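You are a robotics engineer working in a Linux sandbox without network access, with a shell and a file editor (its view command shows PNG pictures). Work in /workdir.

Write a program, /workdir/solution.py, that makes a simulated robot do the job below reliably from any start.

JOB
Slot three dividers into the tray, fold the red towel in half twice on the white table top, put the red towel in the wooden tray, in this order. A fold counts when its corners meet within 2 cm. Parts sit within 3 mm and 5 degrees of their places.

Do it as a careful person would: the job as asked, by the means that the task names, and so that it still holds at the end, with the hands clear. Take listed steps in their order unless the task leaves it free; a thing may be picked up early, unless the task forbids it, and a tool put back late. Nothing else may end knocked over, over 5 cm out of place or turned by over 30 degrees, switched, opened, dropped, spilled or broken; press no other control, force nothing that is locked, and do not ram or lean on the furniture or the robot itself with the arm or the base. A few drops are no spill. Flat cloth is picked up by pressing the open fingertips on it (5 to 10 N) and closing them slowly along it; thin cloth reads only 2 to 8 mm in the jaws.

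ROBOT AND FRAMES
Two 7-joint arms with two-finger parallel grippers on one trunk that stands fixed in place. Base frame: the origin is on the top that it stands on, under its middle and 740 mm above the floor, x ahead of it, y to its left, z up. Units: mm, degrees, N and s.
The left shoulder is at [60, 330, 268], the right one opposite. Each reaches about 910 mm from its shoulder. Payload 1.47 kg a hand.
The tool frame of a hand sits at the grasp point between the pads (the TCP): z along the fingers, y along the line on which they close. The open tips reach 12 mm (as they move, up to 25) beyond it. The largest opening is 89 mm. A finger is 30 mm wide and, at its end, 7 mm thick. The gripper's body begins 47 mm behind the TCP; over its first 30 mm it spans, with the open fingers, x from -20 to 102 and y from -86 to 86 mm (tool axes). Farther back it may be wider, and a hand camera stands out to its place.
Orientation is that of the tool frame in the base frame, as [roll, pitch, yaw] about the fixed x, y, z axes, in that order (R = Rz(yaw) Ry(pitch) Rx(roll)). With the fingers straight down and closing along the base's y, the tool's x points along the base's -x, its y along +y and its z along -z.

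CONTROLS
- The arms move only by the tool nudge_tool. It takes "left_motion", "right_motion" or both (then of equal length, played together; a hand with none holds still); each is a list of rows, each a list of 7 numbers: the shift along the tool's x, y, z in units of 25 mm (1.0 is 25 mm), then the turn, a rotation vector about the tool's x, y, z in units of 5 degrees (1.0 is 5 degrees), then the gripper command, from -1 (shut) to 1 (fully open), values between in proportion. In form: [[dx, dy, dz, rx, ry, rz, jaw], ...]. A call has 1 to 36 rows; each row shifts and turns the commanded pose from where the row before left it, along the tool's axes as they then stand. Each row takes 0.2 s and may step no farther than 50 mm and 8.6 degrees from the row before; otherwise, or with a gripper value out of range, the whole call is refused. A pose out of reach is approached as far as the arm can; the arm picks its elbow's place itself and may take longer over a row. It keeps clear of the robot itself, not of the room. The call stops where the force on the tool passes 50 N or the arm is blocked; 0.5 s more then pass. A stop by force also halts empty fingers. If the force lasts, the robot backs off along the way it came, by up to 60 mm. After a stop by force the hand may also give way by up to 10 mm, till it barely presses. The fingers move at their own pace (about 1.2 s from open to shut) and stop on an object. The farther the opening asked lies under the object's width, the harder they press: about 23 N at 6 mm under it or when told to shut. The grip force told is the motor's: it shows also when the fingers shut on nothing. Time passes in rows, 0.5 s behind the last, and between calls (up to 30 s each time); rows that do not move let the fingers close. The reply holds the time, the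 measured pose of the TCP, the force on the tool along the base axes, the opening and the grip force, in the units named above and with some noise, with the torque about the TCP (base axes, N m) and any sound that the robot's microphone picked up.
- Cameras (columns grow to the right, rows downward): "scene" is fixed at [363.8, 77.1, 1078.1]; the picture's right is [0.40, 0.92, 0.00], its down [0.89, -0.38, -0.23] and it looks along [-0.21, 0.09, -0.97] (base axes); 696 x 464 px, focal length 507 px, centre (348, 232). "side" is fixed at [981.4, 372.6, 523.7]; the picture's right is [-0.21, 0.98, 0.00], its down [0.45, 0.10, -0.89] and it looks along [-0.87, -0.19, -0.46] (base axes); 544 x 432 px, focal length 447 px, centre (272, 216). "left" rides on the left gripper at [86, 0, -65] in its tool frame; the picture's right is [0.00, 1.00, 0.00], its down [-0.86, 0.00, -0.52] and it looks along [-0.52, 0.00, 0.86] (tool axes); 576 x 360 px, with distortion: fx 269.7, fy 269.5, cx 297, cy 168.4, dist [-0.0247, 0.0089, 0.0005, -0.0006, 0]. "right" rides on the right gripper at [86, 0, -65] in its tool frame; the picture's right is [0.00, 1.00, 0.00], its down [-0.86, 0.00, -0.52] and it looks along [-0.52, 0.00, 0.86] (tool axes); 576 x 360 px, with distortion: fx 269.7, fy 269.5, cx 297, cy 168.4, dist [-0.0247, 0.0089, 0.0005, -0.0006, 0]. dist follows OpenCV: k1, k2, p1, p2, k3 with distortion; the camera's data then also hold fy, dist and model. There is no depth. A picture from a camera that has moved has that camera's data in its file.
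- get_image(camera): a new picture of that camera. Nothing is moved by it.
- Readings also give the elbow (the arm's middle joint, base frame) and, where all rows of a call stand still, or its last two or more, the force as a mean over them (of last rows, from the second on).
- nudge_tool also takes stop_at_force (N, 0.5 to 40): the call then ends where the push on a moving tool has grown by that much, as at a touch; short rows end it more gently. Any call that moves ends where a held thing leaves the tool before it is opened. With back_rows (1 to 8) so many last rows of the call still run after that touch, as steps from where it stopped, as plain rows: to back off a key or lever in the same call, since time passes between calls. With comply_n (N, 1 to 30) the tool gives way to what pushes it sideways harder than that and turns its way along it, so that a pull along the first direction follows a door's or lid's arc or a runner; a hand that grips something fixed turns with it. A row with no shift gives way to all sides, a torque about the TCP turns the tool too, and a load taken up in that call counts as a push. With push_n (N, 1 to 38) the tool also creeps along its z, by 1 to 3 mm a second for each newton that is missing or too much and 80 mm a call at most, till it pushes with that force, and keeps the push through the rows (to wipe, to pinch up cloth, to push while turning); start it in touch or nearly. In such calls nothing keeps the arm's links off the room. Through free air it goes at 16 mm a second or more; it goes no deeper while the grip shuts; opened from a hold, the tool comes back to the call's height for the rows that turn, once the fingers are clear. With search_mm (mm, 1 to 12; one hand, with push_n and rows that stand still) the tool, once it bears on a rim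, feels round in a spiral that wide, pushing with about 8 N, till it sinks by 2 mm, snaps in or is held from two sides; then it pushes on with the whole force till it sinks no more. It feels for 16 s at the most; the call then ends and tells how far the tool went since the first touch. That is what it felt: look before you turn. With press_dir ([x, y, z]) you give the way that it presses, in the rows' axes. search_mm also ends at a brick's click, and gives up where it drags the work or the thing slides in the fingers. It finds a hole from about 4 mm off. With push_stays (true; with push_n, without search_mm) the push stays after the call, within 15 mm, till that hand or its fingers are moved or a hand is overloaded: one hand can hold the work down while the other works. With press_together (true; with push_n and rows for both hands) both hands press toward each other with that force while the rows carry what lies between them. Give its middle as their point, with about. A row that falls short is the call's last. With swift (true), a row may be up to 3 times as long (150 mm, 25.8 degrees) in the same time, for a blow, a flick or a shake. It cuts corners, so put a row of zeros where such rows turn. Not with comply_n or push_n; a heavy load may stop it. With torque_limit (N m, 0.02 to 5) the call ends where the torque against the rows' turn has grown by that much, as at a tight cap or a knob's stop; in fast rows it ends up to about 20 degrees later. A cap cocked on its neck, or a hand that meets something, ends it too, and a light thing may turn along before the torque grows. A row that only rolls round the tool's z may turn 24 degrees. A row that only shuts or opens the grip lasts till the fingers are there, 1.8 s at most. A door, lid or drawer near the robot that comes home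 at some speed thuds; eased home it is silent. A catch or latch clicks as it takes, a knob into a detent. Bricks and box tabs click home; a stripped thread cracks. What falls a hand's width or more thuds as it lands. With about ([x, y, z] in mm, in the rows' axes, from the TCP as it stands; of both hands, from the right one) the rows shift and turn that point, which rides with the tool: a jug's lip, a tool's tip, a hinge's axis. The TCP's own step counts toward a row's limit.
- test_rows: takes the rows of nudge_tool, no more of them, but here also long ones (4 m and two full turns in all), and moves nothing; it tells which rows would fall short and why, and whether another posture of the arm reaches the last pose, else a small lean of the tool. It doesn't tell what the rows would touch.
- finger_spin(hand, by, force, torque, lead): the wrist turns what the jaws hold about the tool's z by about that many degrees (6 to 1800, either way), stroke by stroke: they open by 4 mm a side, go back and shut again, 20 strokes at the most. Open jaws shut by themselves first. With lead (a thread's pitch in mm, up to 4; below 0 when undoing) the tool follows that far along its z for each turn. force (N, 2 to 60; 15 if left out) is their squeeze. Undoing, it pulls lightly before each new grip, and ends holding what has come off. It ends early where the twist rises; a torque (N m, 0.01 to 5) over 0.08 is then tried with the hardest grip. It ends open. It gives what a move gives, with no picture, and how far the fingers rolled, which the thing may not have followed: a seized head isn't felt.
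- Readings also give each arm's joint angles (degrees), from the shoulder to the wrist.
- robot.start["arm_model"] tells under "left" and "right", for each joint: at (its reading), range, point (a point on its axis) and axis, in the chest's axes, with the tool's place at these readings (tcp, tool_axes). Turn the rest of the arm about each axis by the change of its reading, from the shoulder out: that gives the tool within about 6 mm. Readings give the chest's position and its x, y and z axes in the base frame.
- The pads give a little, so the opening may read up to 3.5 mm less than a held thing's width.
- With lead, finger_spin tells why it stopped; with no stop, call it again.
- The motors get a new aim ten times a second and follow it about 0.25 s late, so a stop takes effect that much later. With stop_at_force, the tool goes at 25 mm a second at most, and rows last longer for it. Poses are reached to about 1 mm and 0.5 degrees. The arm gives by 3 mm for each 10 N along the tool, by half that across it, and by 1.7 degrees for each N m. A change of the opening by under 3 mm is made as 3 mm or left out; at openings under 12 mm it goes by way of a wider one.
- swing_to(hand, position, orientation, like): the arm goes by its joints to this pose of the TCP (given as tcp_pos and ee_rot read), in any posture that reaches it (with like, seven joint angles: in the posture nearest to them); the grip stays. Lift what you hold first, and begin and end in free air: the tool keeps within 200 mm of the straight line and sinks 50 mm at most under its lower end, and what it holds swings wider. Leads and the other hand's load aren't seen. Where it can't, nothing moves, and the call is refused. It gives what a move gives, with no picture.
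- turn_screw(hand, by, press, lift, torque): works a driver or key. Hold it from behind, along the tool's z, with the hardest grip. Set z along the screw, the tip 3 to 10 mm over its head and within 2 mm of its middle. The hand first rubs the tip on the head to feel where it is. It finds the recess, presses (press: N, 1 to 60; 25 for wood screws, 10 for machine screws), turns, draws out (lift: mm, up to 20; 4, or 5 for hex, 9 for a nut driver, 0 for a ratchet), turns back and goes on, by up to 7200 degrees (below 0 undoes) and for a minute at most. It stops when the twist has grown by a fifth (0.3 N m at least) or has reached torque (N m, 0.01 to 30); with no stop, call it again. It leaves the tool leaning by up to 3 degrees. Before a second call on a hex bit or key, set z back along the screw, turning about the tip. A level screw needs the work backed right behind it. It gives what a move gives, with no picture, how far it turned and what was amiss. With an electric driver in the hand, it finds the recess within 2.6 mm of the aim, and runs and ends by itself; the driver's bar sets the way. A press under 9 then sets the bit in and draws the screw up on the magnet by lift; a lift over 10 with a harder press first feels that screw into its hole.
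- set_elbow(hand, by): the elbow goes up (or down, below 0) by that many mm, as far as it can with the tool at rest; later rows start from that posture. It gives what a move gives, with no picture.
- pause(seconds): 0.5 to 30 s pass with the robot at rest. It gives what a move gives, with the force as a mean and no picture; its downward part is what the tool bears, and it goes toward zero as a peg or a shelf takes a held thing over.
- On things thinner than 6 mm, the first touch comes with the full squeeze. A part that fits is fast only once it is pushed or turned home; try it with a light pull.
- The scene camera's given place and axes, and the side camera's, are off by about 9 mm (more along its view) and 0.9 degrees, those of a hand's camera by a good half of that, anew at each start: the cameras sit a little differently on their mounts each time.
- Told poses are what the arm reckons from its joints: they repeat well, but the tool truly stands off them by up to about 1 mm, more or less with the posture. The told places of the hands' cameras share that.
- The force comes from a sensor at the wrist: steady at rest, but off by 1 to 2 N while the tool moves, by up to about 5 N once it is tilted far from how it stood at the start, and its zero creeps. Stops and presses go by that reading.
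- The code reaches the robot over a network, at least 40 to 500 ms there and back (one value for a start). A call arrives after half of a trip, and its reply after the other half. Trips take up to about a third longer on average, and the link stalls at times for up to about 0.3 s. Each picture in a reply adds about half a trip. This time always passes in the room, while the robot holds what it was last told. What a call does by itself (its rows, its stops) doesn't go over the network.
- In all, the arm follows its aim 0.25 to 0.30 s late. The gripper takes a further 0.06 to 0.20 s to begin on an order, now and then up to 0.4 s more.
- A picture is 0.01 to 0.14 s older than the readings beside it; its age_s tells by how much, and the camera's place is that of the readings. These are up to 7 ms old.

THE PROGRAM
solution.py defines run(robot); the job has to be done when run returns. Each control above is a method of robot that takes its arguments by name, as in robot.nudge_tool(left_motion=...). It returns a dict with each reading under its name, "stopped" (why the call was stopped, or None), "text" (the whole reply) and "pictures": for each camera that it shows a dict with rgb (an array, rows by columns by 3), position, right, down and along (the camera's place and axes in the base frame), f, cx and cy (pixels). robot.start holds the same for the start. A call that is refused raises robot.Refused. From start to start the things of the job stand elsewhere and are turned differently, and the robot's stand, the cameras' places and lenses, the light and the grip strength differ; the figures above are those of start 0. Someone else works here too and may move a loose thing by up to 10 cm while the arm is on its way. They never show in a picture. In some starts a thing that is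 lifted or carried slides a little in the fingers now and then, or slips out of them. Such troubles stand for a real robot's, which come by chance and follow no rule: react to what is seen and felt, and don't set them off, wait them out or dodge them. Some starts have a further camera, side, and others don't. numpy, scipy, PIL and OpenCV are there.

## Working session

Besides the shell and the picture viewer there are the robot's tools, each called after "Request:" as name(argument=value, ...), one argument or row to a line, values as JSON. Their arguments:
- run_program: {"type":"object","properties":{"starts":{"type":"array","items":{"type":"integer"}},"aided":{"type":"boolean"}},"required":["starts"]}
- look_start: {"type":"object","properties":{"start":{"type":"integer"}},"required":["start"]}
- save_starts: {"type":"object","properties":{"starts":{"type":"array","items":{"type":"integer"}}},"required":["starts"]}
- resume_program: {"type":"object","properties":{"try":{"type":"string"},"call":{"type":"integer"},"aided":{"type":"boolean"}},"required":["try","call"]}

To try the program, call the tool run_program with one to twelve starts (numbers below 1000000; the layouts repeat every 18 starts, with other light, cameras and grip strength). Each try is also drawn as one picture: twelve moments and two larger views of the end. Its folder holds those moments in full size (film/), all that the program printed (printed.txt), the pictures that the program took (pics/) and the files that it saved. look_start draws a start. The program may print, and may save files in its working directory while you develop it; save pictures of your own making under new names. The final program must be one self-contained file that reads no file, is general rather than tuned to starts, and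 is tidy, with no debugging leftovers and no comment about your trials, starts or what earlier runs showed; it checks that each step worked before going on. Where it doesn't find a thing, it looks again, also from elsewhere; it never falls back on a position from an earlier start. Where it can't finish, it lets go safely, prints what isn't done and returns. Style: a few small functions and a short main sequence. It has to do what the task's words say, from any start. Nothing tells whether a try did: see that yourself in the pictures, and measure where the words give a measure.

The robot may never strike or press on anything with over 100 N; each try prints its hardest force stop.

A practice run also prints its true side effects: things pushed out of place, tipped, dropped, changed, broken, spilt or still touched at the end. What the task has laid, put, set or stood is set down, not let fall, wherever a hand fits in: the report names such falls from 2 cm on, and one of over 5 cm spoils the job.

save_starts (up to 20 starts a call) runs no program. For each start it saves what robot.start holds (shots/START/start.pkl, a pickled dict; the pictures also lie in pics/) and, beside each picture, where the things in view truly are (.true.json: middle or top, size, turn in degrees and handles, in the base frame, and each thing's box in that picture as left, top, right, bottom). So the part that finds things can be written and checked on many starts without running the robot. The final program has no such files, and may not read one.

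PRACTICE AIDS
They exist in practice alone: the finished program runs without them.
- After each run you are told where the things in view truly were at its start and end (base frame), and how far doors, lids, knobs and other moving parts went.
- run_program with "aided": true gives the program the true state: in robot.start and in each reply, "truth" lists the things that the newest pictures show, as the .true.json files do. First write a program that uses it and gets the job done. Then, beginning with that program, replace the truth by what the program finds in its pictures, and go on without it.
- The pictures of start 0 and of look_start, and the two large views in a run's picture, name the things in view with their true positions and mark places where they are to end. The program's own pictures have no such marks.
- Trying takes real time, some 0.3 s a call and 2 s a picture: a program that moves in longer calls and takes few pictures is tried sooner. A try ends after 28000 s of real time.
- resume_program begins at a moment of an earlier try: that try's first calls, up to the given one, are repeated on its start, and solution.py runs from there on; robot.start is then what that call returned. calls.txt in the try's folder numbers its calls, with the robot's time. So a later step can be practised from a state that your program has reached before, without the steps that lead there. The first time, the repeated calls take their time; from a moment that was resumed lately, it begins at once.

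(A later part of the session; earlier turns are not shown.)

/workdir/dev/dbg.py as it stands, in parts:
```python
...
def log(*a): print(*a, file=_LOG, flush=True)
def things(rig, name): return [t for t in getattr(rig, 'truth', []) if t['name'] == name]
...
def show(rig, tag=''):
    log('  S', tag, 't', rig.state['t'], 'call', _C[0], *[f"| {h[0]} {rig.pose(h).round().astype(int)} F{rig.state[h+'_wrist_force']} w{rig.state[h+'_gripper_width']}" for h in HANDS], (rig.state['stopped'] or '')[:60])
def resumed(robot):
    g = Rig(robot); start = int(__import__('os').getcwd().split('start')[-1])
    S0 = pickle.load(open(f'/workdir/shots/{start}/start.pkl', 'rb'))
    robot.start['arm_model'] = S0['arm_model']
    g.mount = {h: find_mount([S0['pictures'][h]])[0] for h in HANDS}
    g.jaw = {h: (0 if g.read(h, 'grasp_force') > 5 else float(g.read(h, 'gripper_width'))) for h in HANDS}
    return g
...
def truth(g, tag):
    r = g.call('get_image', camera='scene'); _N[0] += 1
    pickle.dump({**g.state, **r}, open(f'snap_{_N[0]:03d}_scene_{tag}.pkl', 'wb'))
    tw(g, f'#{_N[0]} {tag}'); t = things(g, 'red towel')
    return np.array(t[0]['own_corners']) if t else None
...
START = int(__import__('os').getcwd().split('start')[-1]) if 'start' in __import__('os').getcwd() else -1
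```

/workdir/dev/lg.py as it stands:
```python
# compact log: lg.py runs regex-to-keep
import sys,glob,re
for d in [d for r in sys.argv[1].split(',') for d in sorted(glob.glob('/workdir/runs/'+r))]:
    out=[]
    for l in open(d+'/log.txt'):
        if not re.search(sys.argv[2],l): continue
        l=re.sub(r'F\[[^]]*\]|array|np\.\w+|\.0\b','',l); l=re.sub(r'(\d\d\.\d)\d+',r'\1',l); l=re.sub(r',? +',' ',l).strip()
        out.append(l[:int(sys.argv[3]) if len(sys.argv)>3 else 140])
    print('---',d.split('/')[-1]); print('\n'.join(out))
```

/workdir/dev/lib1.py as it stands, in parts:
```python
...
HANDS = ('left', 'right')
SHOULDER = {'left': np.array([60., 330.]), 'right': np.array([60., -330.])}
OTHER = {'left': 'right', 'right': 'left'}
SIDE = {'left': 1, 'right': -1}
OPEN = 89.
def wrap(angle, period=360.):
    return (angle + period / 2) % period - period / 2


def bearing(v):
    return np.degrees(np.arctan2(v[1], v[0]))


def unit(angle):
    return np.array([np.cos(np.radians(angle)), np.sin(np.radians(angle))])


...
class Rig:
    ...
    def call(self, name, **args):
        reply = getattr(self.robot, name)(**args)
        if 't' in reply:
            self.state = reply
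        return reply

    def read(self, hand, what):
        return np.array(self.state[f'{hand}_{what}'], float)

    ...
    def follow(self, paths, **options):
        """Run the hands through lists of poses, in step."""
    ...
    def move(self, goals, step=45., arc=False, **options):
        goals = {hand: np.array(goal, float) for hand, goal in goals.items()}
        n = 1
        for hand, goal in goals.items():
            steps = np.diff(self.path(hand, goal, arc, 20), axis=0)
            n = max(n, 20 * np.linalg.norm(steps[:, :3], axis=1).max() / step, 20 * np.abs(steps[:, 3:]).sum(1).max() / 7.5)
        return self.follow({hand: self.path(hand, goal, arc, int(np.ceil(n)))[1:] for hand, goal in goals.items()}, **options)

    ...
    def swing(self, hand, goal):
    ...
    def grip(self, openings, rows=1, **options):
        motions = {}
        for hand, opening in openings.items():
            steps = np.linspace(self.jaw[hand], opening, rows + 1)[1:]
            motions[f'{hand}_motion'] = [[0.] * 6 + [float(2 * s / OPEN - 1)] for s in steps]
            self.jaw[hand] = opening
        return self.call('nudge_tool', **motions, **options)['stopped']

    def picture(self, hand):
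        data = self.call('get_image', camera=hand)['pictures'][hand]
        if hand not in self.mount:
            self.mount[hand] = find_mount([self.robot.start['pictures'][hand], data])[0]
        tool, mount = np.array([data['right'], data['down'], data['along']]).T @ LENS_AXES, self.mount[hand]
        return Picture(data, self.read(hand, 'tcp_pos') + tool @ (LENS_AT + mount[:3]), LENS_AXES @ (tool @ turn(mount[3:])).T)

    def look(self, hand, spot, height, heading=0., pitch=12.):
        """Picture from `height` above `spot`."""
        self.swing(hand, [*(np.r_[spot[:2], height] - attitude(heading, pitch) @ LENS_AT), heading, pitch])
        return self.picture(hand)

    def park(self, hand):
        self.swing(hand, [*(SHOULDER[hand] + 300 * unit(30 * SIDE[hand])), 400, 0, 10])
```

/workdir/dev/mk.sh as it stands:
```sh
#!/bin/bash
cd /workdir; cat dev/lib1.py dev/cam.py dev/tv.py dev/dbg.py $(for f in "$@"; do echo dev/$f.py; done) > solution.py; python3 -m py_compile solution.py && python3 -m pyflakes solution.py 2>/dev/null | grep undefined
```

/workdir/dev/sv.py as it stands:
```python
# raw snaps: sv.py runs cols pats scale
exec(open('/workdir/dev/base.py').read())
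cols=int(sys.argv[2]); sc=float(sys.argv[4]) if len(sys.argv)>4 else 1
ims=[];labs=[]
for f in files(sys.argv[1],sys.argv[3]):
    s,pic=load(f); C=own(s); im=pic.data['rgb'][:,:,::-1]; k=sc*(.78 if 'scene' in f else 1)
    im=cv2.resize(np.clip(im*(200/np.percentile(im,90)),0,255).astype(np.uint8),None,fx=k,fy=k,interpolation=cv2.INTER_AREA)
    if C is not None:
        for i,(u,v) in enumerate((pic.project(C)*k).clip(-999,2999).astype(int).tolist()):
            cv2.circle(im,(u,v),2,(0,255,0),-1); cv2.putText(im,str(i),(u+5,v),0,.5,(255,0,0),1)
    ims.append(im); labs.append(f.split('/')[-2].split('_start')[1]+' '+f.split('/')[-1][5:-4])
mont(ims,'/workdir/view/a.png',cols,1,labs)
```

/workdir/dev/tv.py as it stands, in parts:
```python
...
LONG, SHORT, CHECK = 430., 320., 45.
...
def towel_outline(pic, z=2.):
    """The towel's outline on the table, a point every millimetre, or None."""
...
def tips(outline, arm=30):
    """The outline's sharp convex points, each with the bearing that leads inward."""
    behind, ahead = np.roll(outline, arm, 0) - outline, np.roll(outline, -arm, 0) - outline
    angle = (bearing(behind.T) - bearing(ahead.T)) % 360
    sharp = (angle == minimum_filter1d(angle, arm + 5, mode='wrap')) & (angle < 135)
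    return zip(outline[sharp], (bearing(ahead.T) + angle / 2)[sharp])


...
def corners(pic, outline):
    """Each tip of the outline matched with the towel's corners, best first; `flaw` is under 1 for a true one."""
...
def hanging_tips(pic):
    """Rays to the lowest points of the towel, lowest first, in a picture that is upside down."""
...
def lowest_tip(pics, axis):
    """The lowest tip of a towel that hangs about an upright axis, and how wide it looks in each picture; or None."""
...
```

View /workdir/view/a.png

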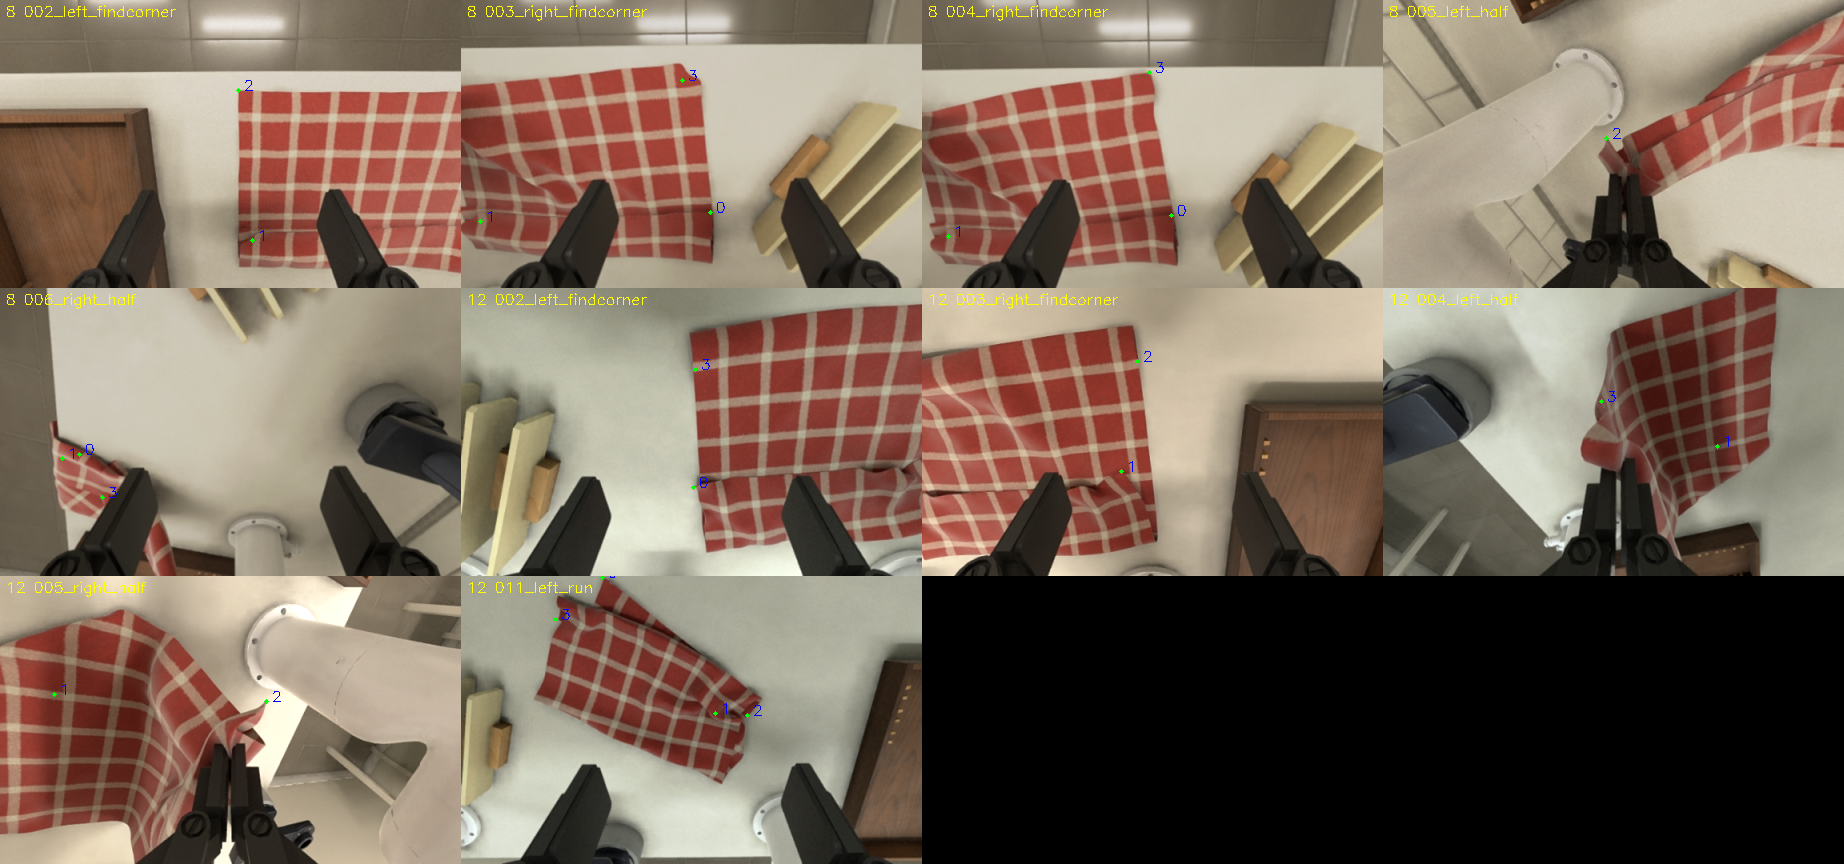

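```bash
cd /workdir && cp dev/tow.py dev/tow1.py && cat > dev/tow.py <<'E'


# ---------------------------------------------------------------- handling the towel
SPLAY = 70.


def holds(rig, hand):
    return rig.jaw[hand] == 0 and rig.read(hand, 'gripper_width') > .45


def holders(rig):
    return [hand for hand in HANDS if holds(rig, hand)]


def shifted(rig, hand, z):
    pose = rig.pose(hand)
    pose[2] = z
    return pose


def abreast(x, middle, span, z, splay=SPLAY):
    return {hand: [x, middle + SIDE[hand] * span / 2, z, SIDE[hand] * splay, 0] for hand in HANDS}


def glide(rig, waypoints, step=14.):
    """Move both hands through waypoints (each a pose for either hand) at an even pace."""
    poses = np.array([[rig.pose(hand) for hand in HANDS]] + [[point[hand] for hand in HANDS] for point in waypoints], float)
    poses[..., 3] = np.unwrap(poses[..., 3], period=360, axis=0)
    way = np.r_[0, np.cumsum(np.linalg.norm(np.diff(poses, axis=0), axis=2).max(1))]
    s = np.linspace(0, way[-1], int(way[-1] / step) + 2)[1:]
    return rig.follow({hand: np.stack([np.interp(s, way, c) for c in poses[:, i].T], 1) for i, hand in enumerate(HANDS)})


def pinch(rig, hand, xy, heading, span, force):
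    rig.jaw[hand] = span
    rig.swing(hand, [*xy, 120, heading, 0])
    rig.move({hand: [*xy, 45, heading, 0]}, step=25)
    rig.move({hand: [*xy, 10, heading, 0]}, step=4, stop_at_force=4)
    if rig.grip({hand: 0}, 12, push_n=force):
        rig.grip({hand: 0}, 3, push_n=force)
    rig.move({hand: [*xy, 45, heading, 0]}, step=8); show(rig, 'pinched')
    return holds(rig, hand)


def corners_in(pic):
    outline = towel_outline(pic)
    found = corners(pic, outline) if outline is not None else []
    log('corners', [(c.point.round().tolist(), round(c.inward), c.name, c.hand, round(c.flaw, 2), round(c.gap)) for c in found if c.flaw < 1.9])
    return found


def pinch_corner(rig, hand, spot):
    """Pinch up the corner near a spot along its middle line; gives the corner and how far it stands out from the TCP."""
    for span, force, flaw in ((46, 7, 1.2), (52, 9, 1.7), (58, 10, 1.7)):
        rig.grip({hand: OPEN})
        found = corners_in(rig.look(hand, spot + [10, 0], 240, 0, 15))
        corner = next((c for c in found if c.flaw < flaw and np.linalg.norm(c.point - spot) < 70), None)
        if corner is None:
            return None
        spot, inset = corner.point, span / 2 + max(17, corner.gap + 12)
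        if pinch(rig, hand, spot + inset * unit(corner.inward), wrap(corner.inward + 180), span, force):
            return corner, inset


def take_heap(rig, hand, xy):
    heading = bearing(xy - SHOULDER[hand])
    rig.jaw[hand] = 50
    rig.swing(hand, [*xy, 130, heading, 0])
    for z in (52, 42):
        rig.grip({hand: 50})
        rig.move({hand: [*xy, z, heading, 0]}, step=15)
        rig.grip({hand: 0}); show(rig, 'heap')
        if holds(rig, hand):
            return True
    return pinch(rig, hand, xy, heading, 50, 8)


def stretch(rig, middle, span, most, height, splay=SPLAY):
    """Lift the towel with both hands and part them until it is taut; gives their distance."""
    rig.move(abreast(350, middle, span, height, splay), step=25)

    def pull():
        return (rig.read('right', 'wrist_force')[1] - rig.read('left', 'wrist_force')[1]) / 2

    slack = pull(); P = []
    while span < most and pull() < slack + .8 and len(holders(rig)) == 2:
        span += 6
        rig.move(abreast(350, middle, span, height, splay)); P.append(round(pull() - slack, 1))
    log('stretch', span, P); show(rig, 'taut')
    return span - 6


def hang(rig, hand, axis, twisted=0.):
    rig.move({hand: [*axis, 690, bearing(axis - SHOULDER[hand]) + twisted, 20]}, step=30)


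def take_lowest(rig, hand, axis):
    """Take the lowest tip of the hanging towel between the pads; gives its height, or None."""
    def view(heading, height):
        rig.swing(hand, [*(axis + 170 * unit(heading)), height, heading, -60])
        return rig.picture(hand, 'side')

    rig.grip({hand: OPEN})
    headings = SIDE[hand] * np.array([97, 76, 55])
    pic = view(headings[1], 360)
    rays = hanging_tips(pic)
    if not len(rays):
        return None
    height = pic.position[2] + rays[0, 2] / np.linalg.norm(rays[0, :2]) * np.linalg.norm(axis - pic.position[:2])
    for twisted in (65, -65, None):
        found = lowest_tip([view(heading, np.clip(height + 75, 260, 500)) for heading in headings], axis)
        log('lowest', found)
        if found:
            tip, widths = found[0], np.where(found[0][0] + 340 * unit(headings)[0] < 570, found[1], 99)
            if min(widths) < (33 if twisted == 65 else 48):
                break
        if twisted:
            hang(rig, OTHER[hand], axis, twisted * SIDE[hand]); rig.call('pause', seconds=3.)
    if not found:
        return None
    heading = headings[np.argmin(widths)]
    rig.move({hand: [*(tip[:2] + 90 * unit(heading)), tip[2] + 10, heading, -90]})
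    rig.move({hand: [*(tip[:2] + 5 * unit(heading)), tip[2] + 10, heading, -90]}, step=25)
    rig.grip({hand: 0})
    rig.move({hand: shifted(rig, hand, tip[2] + 40)}, step=20); show(rig, 'air')
    return tip[2] if holds(rig, hand) else None


def take_diagonal(rig, side):
    """From any hold, pass the towel from hand to hand by its lowest tip until two opposite corners are held."""
    axis = np.array([310, 70 * side])
    for cycle in range(7):
        if not holders(rig):
            return False
        holder = holders(rig)[0]
        helper = OTHER[holder]
        rig.park(helper)
        rig.move({holder: shifted(rig, holder, max(250, rig.pose(holder)[2]))}, step=30)
        hang(rig, holder, axis)
        height = take_lowest(rig, helper, axis)
        if height is None:
            continue
        length = 690 - height
        log('length', length)
        if length > 495:
            return True
        rig.move(abreast(340, axis[1], length - 20, 450, 85), step=30)
        rig.move({holder: [340, axis[1] + SIDE[holder] * .35 * length, 450 - .3 * length, 85 * SIDE[holder], 0],
                  helper: [340, axis[1] - SIDE[holder] * .35 * length, 450 + .3 * length, 85 * SIDE[helper], 0]}, step=30)
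        if holds(rig, helper):
            rig.grip({holder: OPEN})
    return False


def free_corner(rig, hand):
    """The tip that lies farthest out on the table beside a hand that holds the towel's diagonal, or None."""
    outline = towel_outline(rig.picture(hand))
    x, y = rig.pose(hand)[:2]
    near = [tip for tip, _ in (tips(outline) if outline is not None else []) if tip[0] > x + 40 and 110 < abs(tip[1] - y) < 265]
    return max(near, key=lambda tip: tip[0], default=None)


def take_edge(rig, side):
    """From the diagonal, lay a third corner out on the table and take it with the hand that is farther from it."""
    middle = 140 * side
    span = stretch(rig, middle, 490, 545, 400, 85)
    rig.move(abreast(545, middle, span, 295, 85), step=20)
    glide(rig, [abreast(x, middle, span, z, 85) for x, z in ((300, 165), (260, 125))])
    spots = {hand: free_corner(rig, hand) if holds(rig, hand) else None for hand in HANDS}
    log('spots', spots)
    keeper = max(HANDS, key=lambda hand: int(holds(rig, hand)) if spots[hand] is None else spots[hand][0])
    taker = OTHER[keeper]
    rig.move({taker: [215 + 45 * side * SIDE[taker], middle + SIDE[taker] * 175, 70, 85 * SIDE[taker], 0]}, step=20)
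    rig.grip({taker: 45})
    rig.move({taker: shifted(rig, taker, 170)}, step=30)
    return spots[keeper] is not None and pinch_corner(rig, taker, spots[keeper]) is not None and len(holders(rig)) == 2


def lying_corners(rig, middle):
    """The flat corners that lie ahead of the hands, or None."""
    ends = {}
    for hand in HANDS:
        found = [c for c in corners_in(rig.picture(hand, 'half')) if c.point[0] > 330 and (c.point[1] - middle) * SIDE[hand] > 60]
        if not found or found[0].flaw > 1.2 or found[0].gap > 8:
            return None
        ends[hand] = found[0].point
    return ends if abs(np.linalg.norm(ends['left'] - ends['right']) - SHORT) < 12 else None


def half_lay(rig, middle):
    """Lay the lower half of the towel, held by a short edge, flat on the table; gives the corner on each hand's side."""
    rig.move(abreast(350, middle, 200, 200), step=20)
    span = stretch(rig, middle, 215, 310, 480)
    for attempt in range(3):
        if len(holders(rig)) < 2 or span > 305:
            return None
        rig.move(abreast(555, middle, span, 455), step=15); rig.call('pause', seconds=2.)
        glide(rig, [abreast(x, middle, span, z) for x, z in ((295, 325), (220, 210))]); show(rig, 'half')
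        ends = lying_corners(rig, middle)
        if ends or attempt == 2:
            return ends
        rig.move(abreast(330, middle, span, 480), step=20)


def fold_over(rig, ends, insets):
    heading, centre = bearing(ends['left'] - ends['right']) - 90, (ends['left'] + ends['right']) / 2
    span = np.linalg.norm(rig.pose('left')[:2] - rig.pose('right')[:2])
    lead = np.mean(insets) * np.cos(np.radians(SPLAY))

    def at(ahead, z):
        return {hand: [*(centre + ahead * unit(heading) + span / 2 * unit(heading + 90 * SIDE[hand])), z, heading + SPLAY * SIDE[hand], 0] for hand in HANDS}

    glide(rig, [at(-205 + (205 - lead) * np.sin(a), 33 + 165 * np.cos(a)) for a in np.linspace(0, np.pi / 2, 8)]); show(rig, 'landed')
    for hand in HANDS: rig.picture(hand, 'landed')
    rig.grip({hand: 50 for hand in HANDS}, 6)
    rig.move({hand: shifted(rig, hand, 120) for hand in HANDS}, step=15)


def put_down(rig, middle):
    rig.move(abreast(225, middle, 230, 80), step=15)
    rig.grip({hand: 45 for hand in HANDS})
    rig.move(abreast(280, middle, 420, 260, 45))


def fold_once(rig, side):
    near, far = HANDS[::int(side)]
    middle = 160 * side
    if len(holders(rig)) == 2:
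        put_down(rig, middle)
    if not holders(rig):
        rig.park(near); rig.grip({far: OPEN})
        outline = towel_outline(rig.look(far, [430, 110 * side], 400)); rig.park(far)
        take_heap(rig, near, outline.mean(0))
    if not (take_diagonal(rig, side) and take_edge(rig, side)):
        return False
    ends = half_lay(rig, middle)
    if not ends:
        return False
    put_down(rig, middle); rig.park(far)
    taken = [pinch_corner(rig, hand, ends[hand]) for hand in (near, far)]
    ends = all(taken) and half_lay(rig, middle)
    if not ends:
        return False
    fold_over(rig, ends, [inset for _, inset in taken])
    rig.park(far); rig.grip({near: OPEN}); rig.look(near, [400, middle], 330)
    return True
E
cat > dev/x8.py <<'E'
@guarded
def run(robot):
    rig = Rig(robot); rig.truth = robot.start['truth']
    side = np.sign([t for t in things(rig, 'wooden tray') if 'centre' in t][0]['centre'][1])
    for hand in sorted(HANDS, key=lambda h: -SIDE[h] * rig.pose(h)[1]):
        rig.park(hand); rig.picture(hand, 'park')
    for attempt in range(3):
        log('ATTEMPT', attempt)
        if fold_once(rig, side): break
E
dev/mk.sh tow x8
```

```text
(no output)
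```

Request:
run_program(
  starts=[0,1,2,3,5,7,8,13],
  aided=true,
)

```text
start 0: the program ran to its end; ended at 456 s after 246 calls; force stops 0; side effects: lt towel is still touched; picture: runs/037_start0/film.png
truly, at the start (base frame, mm): tray divider middle [280.0, -180.0, 30.0], turned 178.0 degrees; tray divider middle [281.0, -140.0, 30.0], turned 178.0 degrees; tray divider middle [282.0, -100.0, 30.0], turned 178.0 degrees; red towel middle [234.0, 113.0, 22.0], its own corners [[336.0, 174.0, 1.0], [249.0, 229.0, 1.0], [83.0, 60.0, 1.0], [291.0, 15.0, 1.0]], 28% lying open; white table top top [100.0, 200.0, 0.0], turned 90.0 degrees; wooden tray top [274.0, 550.0, 6.0], turned 90.0 degrees; wooden tray middle [222.0, 550.0, 20.0], turned 90.0 degrees; slotted block middle [281.0, -140.0, 11.0], turned 178.0 degrees
truly, at the end (base frame, mm): tray divider middle [280.0, -180.0, 30.0], turned 178.0 degrees; tray divider middle [281.0, -140.0, 30.0], turned 178.0 degrees; tray divider middle [282.0, -100.0, 30.0], turned 178.0 degrees; red towel middle [318.0, 49.0, 216.0], its own corners [[330.0, 23.0, 478.0], [323.0, 72.0, 175.0], [335.0, 126.0, 1.0], [396.0, 5.0, 97.0]], 9% lying open; white table top top [100.0, 200.0, 0.0], turned 90.0 degrees; wooden tray top [274.0, 550.0, 6.0], turned 90.0 degrees

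start 1: the program ran to its end; ended at 341 s after 204 calls; force stops 0; side effects: lt towel is still touched; picture: runs/037_start1/film.png
truly, at the start (base frame, mm): tray divider middle [252.0, 208.0, 30.0], turned -15.0 degrees; tray divider middle [242.0, 169.0, 30.0], turned -15.0 degrees; tray divider middle [232.0, 130.0, 30.0], turned -15.0 degrees; red towel middle [175.0, -136.0, 20.0], its own corners [[95.0, -208.0, 1.0], [210.0, -229.0, 1.0], [315.0, -55.0, 1.0], [97.0, 13.0, 1.0]], 31% lying open; white table top top [300.0, -200.0, 0.0], turned -90.0 degrees; wooden tray top [126.0, -550.0, 6.0], turned -90.0 degrees; slotted block middle [242.0, 169.0, 11.0], turned -15.0 degrees; wooden tray middle [178.0, -550.0, 20.0], turned -90.0 degrees
truly, at the end (base frame, mm): tray divider middle [252.0, 208.0, 30.0], turned -15.0 degrees; tray divider middle [242.0, 169.0, 30.0], turned -15.0 degrees; tray divider middle [232.0, 130.0, 30.0], turned -15.0 degrees; red towel middle [332.0, -328.0, 224.0], its own corners [[316.0, -330.0, 1.0], [329.0, -419.0, 127.0], [354.0, -302.0, 477.0], [354.0, -364.0, 190.0]], 12% lying open; white table top top [300.0, -200.0, 0.0], turned -90.0 degrees; wooden tray top [126.0, -550.0, 6.0], turned -90.0 degrees

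start 2: the program ran to its end; ended at 591 s after 363 calls; force stops 0; side effects: lt towel is still touched; picture: runs/037_start2/film.png
truly, at the start (base frame, mm): tray divider middle [136.0, 160.0, 30.0], turned 22.0 degrees; tray divider middle [151.0, 123.0, 30.0], turned 22.0 degrees; tray divider middle [167.0, 86.0, 30.0], turned 22.0 degrees; red towel middle [188.0, -98.0, 20.0], its own corners [[94.0, -147.0, 5.0], [196.0, -199.0, 1.0], [335.0, -49.0, 1.0], [130.0, -23.0, 3.0]], 25% lying open; white table top top [300.0, -200.0, 0.0], turned -90.0 degrees; wooden tray top [126.0, -550.0, 6.0], turned -90.0 degrees; wooden tray middle [178.0, -550.0, 20.0], turned -90.0 degrees
truly, at the end (base frame, mm): tray divider middle [136.0, 160.0, 30.0], turned 22.0 degrees; tray divider middle [151.0, 123.0, 30.0], turned 22.0 degrees; tray divider middle [167.0, 86.0, 30.0], turned 22.0 degrees; red towel middle [293.0, -56.0, 430.0], its own corners [[295.0, -19.0, 315.0], [243.0, -70.0, 179.0], [338.0, -105.0, 381.0], [314.0, -76.0, 698.0]], 14% lying open; white table top top [300.0, -200.0, 0.0], turned -90.0 degrees; wooden tray top [126.0, -550.0, 6.0], turned -90.0 degrees; slotted block middle [151.0, 123.0, 11.0], turned 22.0 degrees; wooden tray middle [178.0, -550.0, 20.0], turned -90.0 degrees

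start 3: the program ran to its end; ended at 475 s after 231 calls; force stops 0; side effects: lt towel is still touched; picture: runs/037_start3/film.png
truly, at the start (base frame, mm): tray divider middle [258.0, -259.0, 30.0], turned 168.0 degrees; tray divider middle [267.0, -220.0, 30.0], turned 168.0 degrees; tray divider middle [275.0, -181.0, 30.0], turned 168.0 degrees; red towel middle [214.0, 59.0, 20.0], its own corners [[311.0, 133.0, 1.0], [210.0, 167.0, 1.0], [68.0, -6.0, 1.0], [228.0, -105.0, 1.0]], 30% lying open; white table top top [100.0, 200.0, 0.0], turned 90.0 degrees; wooden tray top [274.0, 550.0, 6.0], turned 90.0 degrees; slotted block middle [267.0, -220.0, 11.0], turned 168.0 degrees; wooden tray middle [222.0, 550.0, 20.0], turned 90.0 degrees
truly, at the end (base frame, mm): tray divider middle [258.0, -259.0, 30.0], turned 168.0 degrees; tray divider middle [267.0, -220.0, 30.0], turned 168.0 degrees; tray divider middle [275.0, -181.0, 30.0], turned 168.0 degrees; red towel middle [295.0, 106.0, 34.0], its own corners [[75.0, -33.0, 1.0], [371.0, -38.0, 1.0], [352.0, 266.0, 203.0], [423.0, 57.0, 1.0]], 43% lying open; white table top top [100.0, 200.0, 0.0], turned 90.0 degrees; wooden tray top [274.0, 550.0, 6.0], turned 90.0 degrees; slotted block middle [267.0, -220.0, 11.0], turned 168.0 degrees; wooden tray middle [222.0, 550.0, 20.0], turned 90.0 degrees

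start 5: the program ran to its end; ended at 451 s after 216 calls; force stops 0; side effects: lt towel is still touched; picture: runs/037_start5/film.png
truly, at the start (base frame, mm): tray divider middle [172.0, 185.0, 30.0], turned 5.0 degrees; tray divider middle [175.0, 145.0, 30.0], turned 5.0 degrees; tray divider middle [179.0, 105.0, 30.0], turned 5.0 degrees; red towel middle [281.0, -111.0, 21.0], its own corners [[197.0, -195.0, 1.0], [283.0, -211.0, 1.0], [407.0, -25.0, 1.0], [284.0, 44.0, 1.0]], 25% lying open; white table top top [300.0, -200.0, 0.0], turned -90.0 degrees; wooden tray top [125.0, -550.0, 6.0], turned -90.0 degrees; wooden tray middle [178.0, -550.0, 20.0], turned -90.0 degrees; slotted block middle [175.0, 145.0, 11.0], turned 5.0 degrees
truly, at the end (base frame, mm): tray divider middle [172.0, 185.0, 30.0], turned 5.0 degrees; tray divider middle [175.0, 145.0, 30.0], turned 5.0 degrees; tray divider middle [179.0, 105.0, 30.0], turned 5.0 degrees; red towel middle [277.0, -173.0, 58.0], its own corners [[221.0, -33.0, 213.0], [229.0, -315.0, 206.0], [463.0, -316.0, 1.0], [412.0, -16.0, 1.0]], 56% lying open; white table top top [300.0, -200.0, 0.0], turned -90.0 degrees; wooden tray top [125.0, -550.0, 6.0], turned -90.0 degrees; slotted block middle [175.0, 145.0, 11.0], turned 5.0 degrees; wooden tray middle [178.0, -550.0, 20.0], turned -90.0 degrees

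start 7: the program ran to its end; ended at 507 s after 254 calls; force stops 0; side effects: lt towel is still touched; picture: runs/037_start7/film.png
truly, at the start (base frame, mm): tray divider middle [302.0, 274.0, 30.0], turned -35.0 degrees; tray divider middle [279.0, 242.0, 30.0], turned -35.0 degrees; tray divider middle [256.0, 209.0, 30.0], turned -35.0 degrees; red towel middle [226.0, -143.0, 21.0], its own corners [[142.0, -225.0, 3.0], [247.0, -241.0, 1.0], [345.0, -54.0, 1.0], [189.0, 11.0, 1.0]], 26% lying open; white table top top [300.0, -200.0, 0.0], turned -90.0 degrees; wooden tray top [126.0, -550.0, 6.0], turned -90.0 degrees; wooden tray middle [178.0, -550.0, 20.0], turned -90.0 degrees
truly, at the end (base frame, mm): tray divider middle [302.0, 274.0, 30.0], turned -35.0 degrees; tray divider middle [279.0, 242.0, 30.0], turned -35.0 degrees; tray divider middle [256.0, 209.0, 30.0], turned -35.0 degrees; red towel middle [264.0, -150.0, 71.0], its own corners [[216.0, -15.0, 93.0], [223.0, -278.0, 209.0], [381.0, -267.0, 1.0], [427.0, -66.0, 3.0]], 35% lying open; white table top top [300.0, -200.0, 0.0], turned -90.0 degrees; wooden tray top [126.0, -550.0, 6.0], turned -90.0 degrees; wooden tray middle [178.0, -550.0, 20.0], turned -90.0 degrees; slotted block middle [279.0, 242.0, 11.0], turned -35.0 degrees

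start 8: the program ran to its end; ended at 581 s after 328 calls; force stops 0; side effects: lt towel is still touched; picture: runs/037_start8/film.png
truly, at the start (base frame, mm): tray divider middle [262.0, -159.0, 30.0], turned 145.0 degrees; tray divider middle [284.0, -126.0, 30.0], turned 145.0 degrees; tray divider middle [307.0, -93.0, 30.0], turned 145.0 degrees; red towel middle [210.0, 162.0, 20.0], its own corners [[270.0, 258.0, 1.0], [165.0, 260.0, 3.0], [83.0, 53.0, 1.0], [297.0, 104.0, 1.0]], 28% lying open; white table top top [100.0, 200.0, 0.0], turned 90.0 degrees; wooden tray top [274.0, 550.0, 6.0], turned 90.0 degrees; wooden tray middle [222.0, 550.0, 20.0], turned 90.0 degrees; slotted block middle [284.0, -126.0, 11.0], turned 145.0 degrees
truly, at the end (base frame, mm): tray divider middle [262.0, -159.0, 30.0], turned 145.0 degrees; tray divider middle [284.0, -126.0, 30.0], turned 145.0 degrees; tray divider middle [307.0, -94.0, 30.0], turned 145.0 degrees; red towel middle [261.0, 98.0, 26.0], its own corners [[261.0, -139.0, 119.0], [352.0, 63.0, 6.0], [242.0, 356.0, 1.0], [250.0, 79.0, 2.0]], 27% lying open; wooden tray top [274.0, 550.0, 6.0], turned 90.0 degrees; slotted block middle [284.0, -126.0, 11.0], turned 145.0 degrees

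start 13: the program ran to its end; ended at 536 s after 253 calls; force stops 0; side effects: lt towel is still touched; picture: runs/037_start13/film.png
truly, at the start (base frame, mm): tray divider middle [318.0, -179.0, 30.0], turned -177.0 degrees; tray divider middle [315.0, -139.0, 30.0], turned -177.0 degrees; tray divider middle [313.0, -99.0, 30.0], turned -177.0 degrees; red towel middle [181.0, 156.0, 20.0], its own corners [[283.0, 217.0, 1.0], [199.0, 269.0, 1.0], [53.0, 121.0, 1.0], [138.0, 0.0, 1.0]], 26% lying open; white table top top [100.0, 200.0, 0.0], turned 90.0 degrees; wooden tray top [274.0, 550.0, 6.0], turned 90.0 degrees; wooden tray middle [222.0, 550.0, 20.0], turned 90.0 degrees; slotted block middle [315.0, -139.0, 11.0], turned -177.0 degrees
truly, at the end (base frame, mm): tray divider middle [318.0, -179.0, 30.0], turned -177.0 degrees; tray divider middle [315.0, -139.0, 30.0], turned -177.0 degrees; tray divider middle [313.0, -99.0, 30.0], turned -177.0 degrees; red towel middle [269.0, 160.0, 65.0], its own corners [[427.0, -7.0, 4.0], [429.0, 316.0, 4.0], [219.0, 325.0, 205.0], [224.0, 27.0, 206.0]], 52% lying open; white table top top [100.0, 200.0, 0.0], turned 90.0 degrees; wooden tray top [274.0, 550.0, 6.0], turned 90.0 degrees; slotted block middle [315.0, -139.0, 11.0], turned -177.0 degrees; wooden tray middle [222.0, 550.0, 20.0], turned 90.0 degrees
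```

```bash
cd /workdir; python3 dev/lg.py '037*' 'ATTEMPT|length|spots|pinched|T.*foldonce|STOP|SHORT|ELBOW|Error|stretch' 105 | sed -E 's/S pinched t [0-9.]+ call//; s/\| l \[[^]]*\]//; s/\| r \[[^]]*\]//' | tr '\n' ';' | sed 's/---/\n---/g'
```

```text
--- 037_start0;ATTEMPT 0;T #3 foldonce t 15.8 call 10 ([[336 174 1] [249 229 1] [83 60 1] [291 15 1]] 0.28 71);length 289.0;length 536.9;stretch 550 [-0.2 -0 0 -0 0.3 0.3 0.3 0.5 0.7 1];spots {'left': ([382.  206.7]) 'right': None}; 94  w1.5  w1.3;stretch 263 [0 0.1 0 0.1 0.1 0 0.2 1.2];STOP 196.3 stopped in row 8 (right hand): the held thing left the tool; the commanded pose is now the mea;ATTEMPT 1;length 536.9;stretch 550 [0 0.1 -0 0.2 0.2 0.2 0.4 0.6 0.4 0.9];spots {'left': None 'right': ([388.5 91. ])}; 168  w2  w1.5;stretch 281 [-0.2 -0 -0.1 -0 -0 -0 0.1 0.1 -0 0.5 1.7];STOP 328.4 stopped in row 13 (left hand): the held thing left the tool; the commanded pose is now the mea;ATTEMPT 2;length 540.6;stretch 550 [-0.2 -0.3 -0.2 -0.3 -0.1 -0.1 0 0.1 0.3 0.6];spots {'left': ([393.9 212. ]) 'right': ([412.8 74.1])}; 228  w1.5  w1.5;stretch 281 [-0.2 0 0 -0.1 -0 0 0.2 -0.1 0.2 0.5 1.7];STOP 450.8 stopped in row 31 (left hand): the held thing left the tool; the commanded pose is now the mea;
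--- 037_start1;ATTEMPT 0;T #3 foldonce t 15.2 call 10 ([[95 -208 1] [210 -229 1] [315 -55 1] [97 13 1]] 0.31 61);length 383.5;STOP 54.7 stopped in row 5 (right hand): the held thing left the tool; the commanded pose is now the meas;length 505.2;stretch 526 [0.2 0.2 0.6 0.5 0.6 0.9];spots {'left': ([372. -93.]) 'right': ([ 393.9 -198.1])}; 74  w1.1  w1.9;STOP 138.9 stopped in row 1 (left hand): the held thing left the tool; the commanded pose is now the meas;stretch 263 [0.1 0 0.2 0.2 0.1 0.4 0.7 -0];ATTEMPT 1;length 508.3;stretch 544 [0.1 -0.1 -0 -0.1 0.2 0.2 0.6 0.7 1];spots {'left': ([ 360.2 -107.9]) 'right': ([ 307.9 -242.8])}; 134  w1.9  w1.5;stretch 275 [-0 -0.1 0 0 0.1 -0 0.2 0.2 0.2 1.4];STOP 250.1 stopped in row 31 (right hand): the held thing left the tool; the commanded pose is now the me;ATTEMPT 2;length 538.3;stretch 550 [0.1 0.1 0.2 0.4 0.2 0.4 0.2 0.4 0.7 1];spots {'left': None 'right': ([ 387.9 -197.3])}; 193  w1.1  w1.5;STOP 340.7 stopped in row 1 (left hand): the held thing left the tool; the commanded pose is now the meas;stretch 269 [-0 0.1 0 0 0.1 0 0.1 0.3 -0.1];
--- 037_start13;ATTEMPT 0;T #3 foldonce t 18.2 call 10 ([[283 217 1] [199 269 1] [53 121 1] [138 0 1]] 0.26 71);length 348.7;length 537.4;stretch 544 [0.2 0.3 0.4 0.2 0.4 0.5 0.6 0.8 1];spots {'left': ([403.8 206.6]) 'right': ([387.3 89.1])}; 85  w1.7  w0; 93  w1.7  w10.5;stretch 251 [0.2 0 0.1 -0 0.4 1];ATTEMPT 1;T #22 foldonce t 256.5 call 122 ([[481 33 -37] [432 347 1] [271 297 6] [299 -3 2]] 0.67 34); 136  w2.3  w88.8;length 250.6;length 497.5;stretch 520 [-0.1 0.3 0.4 0.7 0.8];spots {'left': None 'right': None};ATTEMPT 2;length 523.3;stretch 526 [0.3 0.1 0.1 0.5 0.5 0.8];spots {'left': ([373.9 237.7]) 'right': ([379.9 31.1])}; 231  w2.7  w1.7;stretch 251 [-0.1 0.1 -0 0.2 0.6 2.2];
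--- 037_start2;ATTEMPT 0;T #3 foldonce t 13.8 call 9 ([[94 -147 5] [196 -199 1] [335 -49 1] [130 -23 3]] 0.25 69);length 300.3;length 525.8;stretch 532 [0.2 -0.1 0.1 0.2 0.4 0.7 1];spots {'left': ([352.7 -46.2]) 'right': None}; 85  w1.6  w2.8;stretch 233 [0.4 0.5 1];ATTEMPT 1;T #21 foldonce t 221.5 call 111 ([[367 -43 1] [441 -303 4] [224 -313 28] [248 -76 5]] 0.5 61); 125  w88.7  w2.5;length 258.9;ATTEMPT 2;
--- 037_start3;ATTEMPT 0;T #3 foldonce t 17.2 call 10 ([[311 133 1] [210 167 1] [68 -6 1] [228 -105 1]] 0.3 72);length 382.7;length 533.7;stretch 544 [-0.1 0 0.1 0 0.2 0.4 0.3 0.4 0.8];spots {'left': ([331.5 182.4]) 'right': ([408.8 77.2])}; 77  w2.4  w1.6;stretch 257 [0.2 0.2 0.4 0.4 0 0.5 1.5];ATTEMPT 1;T #18 foldonce t 226.6 call 107 ([[245 18 12] [284 333 1] [467 303 0] [402 -14 10]] 0.69 31); 121  w0  w88.3;ATTEMPT 2;T #19 foldonce t 269.9 call 126 ([[261 33 10] [293 347 1] [474 313 -6] [410 -3 10]] 0.68 29); 140  w2.7  w88.3;length 218.0;length 452.2;length 536.3;stretch 550 [-0.1 -0.2 -0.1 -0.2 -0.1 -0.2 -0.1 0.1 0.3 0.6];spots {'left': ([413.4 206.7]) 'right': ([379.5 53.2])}; 229  w1.6  w1.9;STOP 474.6 stopped in row 1 (right hand): the held thing left the tool; the commanded pose is now the mea;stretch 215 [];
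--- 037_start5;ATTEMPT 0;T #3 foldonce t 18.6 call 10 ([[197 -195 1] [283 -211 1] [407 -25 1] [284 44 1]] 0.25 62);length 350.4;length 533.5;stretch 538 [0.1 0 0.1 0.2 0.5 0.4 0.2 0.9];spots {'left': None 'right': ([ 376.9 -212.8])}; 76  w1.3  w1.9;stretch 269 [-0.1 -0 0.1 0 0.2 0.1 0.2 0.6 1.2];STOP 183.1 stopped in row 10 (left hand): the held thing left the tool; the commanded pose is now the mea;ATTEMPT 1;length 520.0;stretch 538 [0.1 0 0 0.2 0.4 0.4 0.6 0.9];spots {'left': ([398.5 -84.2]) 'right': ([ 388.9 -214.8])}; 133  w1.6  w1.3;stretch 269 [0.2 0.2 0.2 0.2 0.2 0.4 0.4 0.4 0.2];ATTEMPT 2;STOP 284.4 stopped (right hand): the held thing left the tool; the commanded pose is now the measured one;length 526.3;stretch 550 [0 0.2 0 0 0.1 0.2 0.2 0.6 0.7 0.9];spots {'left': ([396.2 -80.4]) 'right': ([ 383.8 -210.2])}; 194  w1.6  w2.6;stretch 251 [-0.2 -0 -0.1 0 0.5 1.2];
--- 037_start7;ATTEMPT 0;T #3 foldonce t 16.7 call 10 ([[142 -225 3] [247 -241 1] [345 -54 1] [189 11 1]] 0.26 68);length 342.4;length 535.1;stretch 550 [-0.1 -0.5 0 -0.3 0 0.1 0.1 0.4 0.4 0.6];spots {'left': None 'right': ([ 382.9 -205.5])}; 78  w1.1  w1.5;STOP 136.2 stopped in row 11 (left hand): the held thing left the tool; the commanded pose is now the mea;stretch 215 [];ATTEMPT 1;length 521.0;stretch 532 [0.2 -0 0.5 0.4 0.4 0.7 0.8];spots {'left': ([372.2 -53.6]) 'right': ([ 418.  -221.8])}; 128  w2.5  w1.5;stretch 251 [0.2 -0 0.4 0.1 0.1 1.9];ATTEMPT 2;T #28 foldonce t 303.4 call 157 ([[460 -6 1] [426 -326 5] [152 -205 3] [268 -36 2]] 0.63 31); 171  w88.7  w2.1;length 289.1;length 518.5;stretch 532 [0 0.1 0.6 0.7 0.4 0.6 0.8];spots {'left': None 'right': ([ 328.8 -235.6])}; 237  w2.5  w1.5;stretch 221 [2.8];
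--- 037_start8;ATTEMPT 0;T #3 foldonce t 14.9 call 10 ([[270 258 1] [165 260 3] [83 53 1] [297 104 1]] 0.28 69);length 361.3;length 530.0;stretch 544 [-0.1 0.2 0.3 0.3 0.6 0.6 0.7 0.7 1.1];spots {'left': ([327.  218.8]) 'right': ([391.  62.8])}; 77  w1.1  w1.7;stretch 257 [0 0.1 0 0.1 0.3 0.4 1.3];STOP 159.7 stopped in row 26 (left hand): the held thing left the tool; the commanded pose is now the mea;ATTEMPT 1;length 533.5;stretch 538 [0.1 0.2 -0.1 0.1 0.5 0.2 0.6 1];spots {'left': None 'right': ([403.2 64.7])}; 139  w2.5  w1.7;stretch 239 [0.4 0.7 0.8 1.2];ATTEMPT 2;T #29 foldonce t 319.8 call 166 ([[242 24 9] [276 315 2] [469 306 -3] [364 158 1]] 0.54 44); 180  w2  w88.8;length 220.7;length 426.3;length 515.4;stretch 538 [-0 0.1 0.2 0.2 0.3 0.5 0.5 0.8];spots {'left': None 'right': ([339.3 74.9])};
```

```bash
cd /workdir && cat > dev/x9.py <<'E'
def over(rig, ends, lead, z):
    heading, centre = bearing(ends[0] - ends[1]) - 90, (ends[0] + ends[1]) / 2
    span = np.linalg.norm(rig.pose('left')[:2] - rig.pose('right')[:2])
    def at(ahead, z):
        return {hand: [*(centre + ahead * unit(heading) + span / 2 * unit(heading + 90 * SIDE[hand])), z, heading + 85 * SIDE[hand], 0] for hand in HANDS}
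    glide(rig, [at(-215 + (215 - lead) * np.sin(a), z + (195 - z) * np.cos(a)) for a in np.linspace(0, np.pi / 2, 8)]); show(rig, 'landed')
    for hand in HANDS: rig.picture(hand, 'landed')
@guarded
def run(robot):
    rig = resumed(robot); middle = 160 * (1 if START % 18 in (0, 3, 8, 9, 10, 13, 17) else -1)
    span = rig.pose('left')[1] - rig.pose('right')[1]
    rig.move(abreast(555, middle, span, 455, 85), step=15); rig.call('pause', seconds=2.)
    glide(rig, [abreast(x, middle, span, z, 80) for x, z in ((295, 325), (220, 210))]); show(rig, 'half')
    C = truth(rig, 'half'); C = C[np.argsort(C[:, 2])[:2]]; C = C[np.argsort(-C[:, 1])]
    over(rig, C[:, :2], 42, 48)
    rig.grip({hand: 60 for hand in HANDS}); rig.call('pause', seconds=1.)
    for hand in HANDS: rig.picture(hand, 'landed')
    rig.move({hand: shifted(rig, hand, 120) for hand in HANDS}, step=15)
    rig.park('right'); rig.grip({'left': OPEN}); rig.look('left', [400, middle], 330)
E
dev/mk.sh tow x9
```

```text
(no output)
```

Request:
resume_program(
  try="runs/033_start8",
  call=128,
  aided=true,
)

```text
start 8: the program ran to its end; ended at 260 s after 17 calls; force stops 0; side effects: none; picture: runs/038_start8/film.png
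truly, at the start (base frame, mm): tray divider middle [262.0, -159.0, 30.0], turned 145.0 degrees; tray divider middle [284.0, -126.0, 30.0], turned 145.0 degrees; tray divider middle [307.0, -93.0, 30.0], turned 145.0 degrees; red towel middle [210.0, 162.0, 20.0], its own corners [[270.0, 258.0, 1.0], [165.0, 260.0, 3.0], [83.0, 53.0, 1.0], [297.0, 104.0, 1.0]], 28% lying open; white table top top [100.0, 200.0, 0.0], turned 90.0 degrees; wooden tray top [274.0, 550.0, 6.0], turned 90.0 degrees; wooden tray middle [222.0, 550.0, 20.0], turned 90.0 degrees; slotted block middle [284.0, -126.0, 11.0], turned 145.0 degrees
truly, at the end (base frame, mm): tray divider middle [262.0, -159.0, 30.0], turned 145.0 degrees; tray divider middle [284.0, -126.0, 30.0], turned 145.0 degrees; tray divider middle [307.0, -93.0, 30.0], turned 145.0 degrees; red towel middle [378.0, 154.0, 1.0], its own corners [[456.0, -2.0, -38.0], [450.0, 312.0, -29.0], [425.0, 311.0, 3.0], [420.0, 0.0, 5.0]], 42% lying open; white table top top [100.0, 200.0, 0.0], turned 90.0 degrees; wooden tray top [274.0, 550.0, 6.0], turned 90.0 degrees; slotted block middle [284.0, -126.0, 11.0], turned 145.0 degrees
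```

Request:
resume_program(
  try="runs/033_start10",
  call=85,
  aided=true,
)

```text
start 10: the program ran to its end; ended at 183 s after 17 calls; force stops 0; side effects: none; picture: runs/039_start10/film.png
truly, at the start (base frame, mm): tray divider middle [296.0, -152.0, 30.0], turned 173.0 degrees; tray divider middle [301.0, -112.0, 30.0], turned 173.0 degrees; tray divider middle [306.0, -72.0, 30.0], turned 173.0 degrees; red towel middle [234.0, 74.0, 20.0], its own corners [[328.0, 141.0, 1.0], [240.0, 188.0, 23.0], [83.0, 20.0, 1.0], [293.0, -11.0, 3.0]], 26% lying open; white table top top [100.0, 200.0, 0.0], turned 90.0 degrees; wooden tray top [274.0, 550.0, 6.0], turned 90.0 degrees; wooden tray middle [222.0, 550.0, 20.0], turned 90.0 degrees; slotted block middle [301.0, -112.0, 11.0], turned 173.0 degrees
truly, at the end (base frame, mm): tray divider middle [296.0, -152.0, 30.0], turned 173.0 degrees; tray divider middle [301.0, -112.0, 30.0], turned 173.0 degrees; tray divider middle [306.0, -72.0, 30.0], turned 173.0 degrees; red towel middle [351.0, 153.0, 4.0], its own corners [[471.0, 18.0, -7.0], [416.0, 331.0, 1.0], [383.0, 319.0, 13.0], [446.0, 12.0, 3.0]], 45% lying open; white table top top [100.0, 200.0, 0.0], turned 90.0 degrees; wooden tray top [274.0, 550.0, 6.0], turned 90.0 degrees; slotted block middle [301.0, -112.0, 11.0], turned 173.0 degrees
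```

```bash
cd /workdir; python3 dev/lg.py '038*,039*' ' S |T #(1|2|4|6) |STOP|SHORT|ELBOW|Error' 125; python3 dev/sv.py '038*,039*' 5 'landed,run' 0.68
```

```text
--- 038_start8
S half t 240.7 call 3 | l [219 299 210 80 0] w2 | r [220 23 210 -80 0] w2.5
T #1 half t 240.7 call 4 ([[454 -1 -34] [450 314 -30] [208 326 179] [224 9 170]] 0.58 201)
S landed t 245.5 call 5 | l [408 295 48 85 0] w2 | r [411 16 48 -84 0] w2.5
T #2 landed t 245.5 call 6 ([[456 -3 -38] [450 312 -29] [409 318 14] [421 -1 8]] 0.42 40)
T #4 landed t 249.4 call 10 ([[456 -2 -38] [450 312 -29] [425 311 3] [420 0 5]] 0.42 37)
T #6 run t 259.6 call 17 ([[456 -2 -38] [450 312 -29] [425 311 3] [420 0 5]] 0.42 37)
--- 039_start10
S half t 162.9 call 3 | l [221 300 210 80 0] w1.6 | r [221 18 208 -80 0] w2
T #1 half t 162.9 call 4 ([[463 15 1] [419 331 1] [221 312 206] [243 0 175]] 0.57 218)
S landed t 167.9 call 5 | l [380 308 48 93 0] w1.6 | r [419 26 47 -77 0] w2
T #2 landed t 167.9 call 6 ([[471 18 -7] [416 331 1] [379 319 44] [441 9 13]] 0.45 56)
T #4 landed t 171.8 call 10 ([[471 18 -7] [416 331 1] [387 316 18] [446 12 3]] 0.45 41)
T #6 run t 182.3 call 17 ([[471 18 -7] [416 331 1] [383 319 13] [446 12 3]] 0.45 40)
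```

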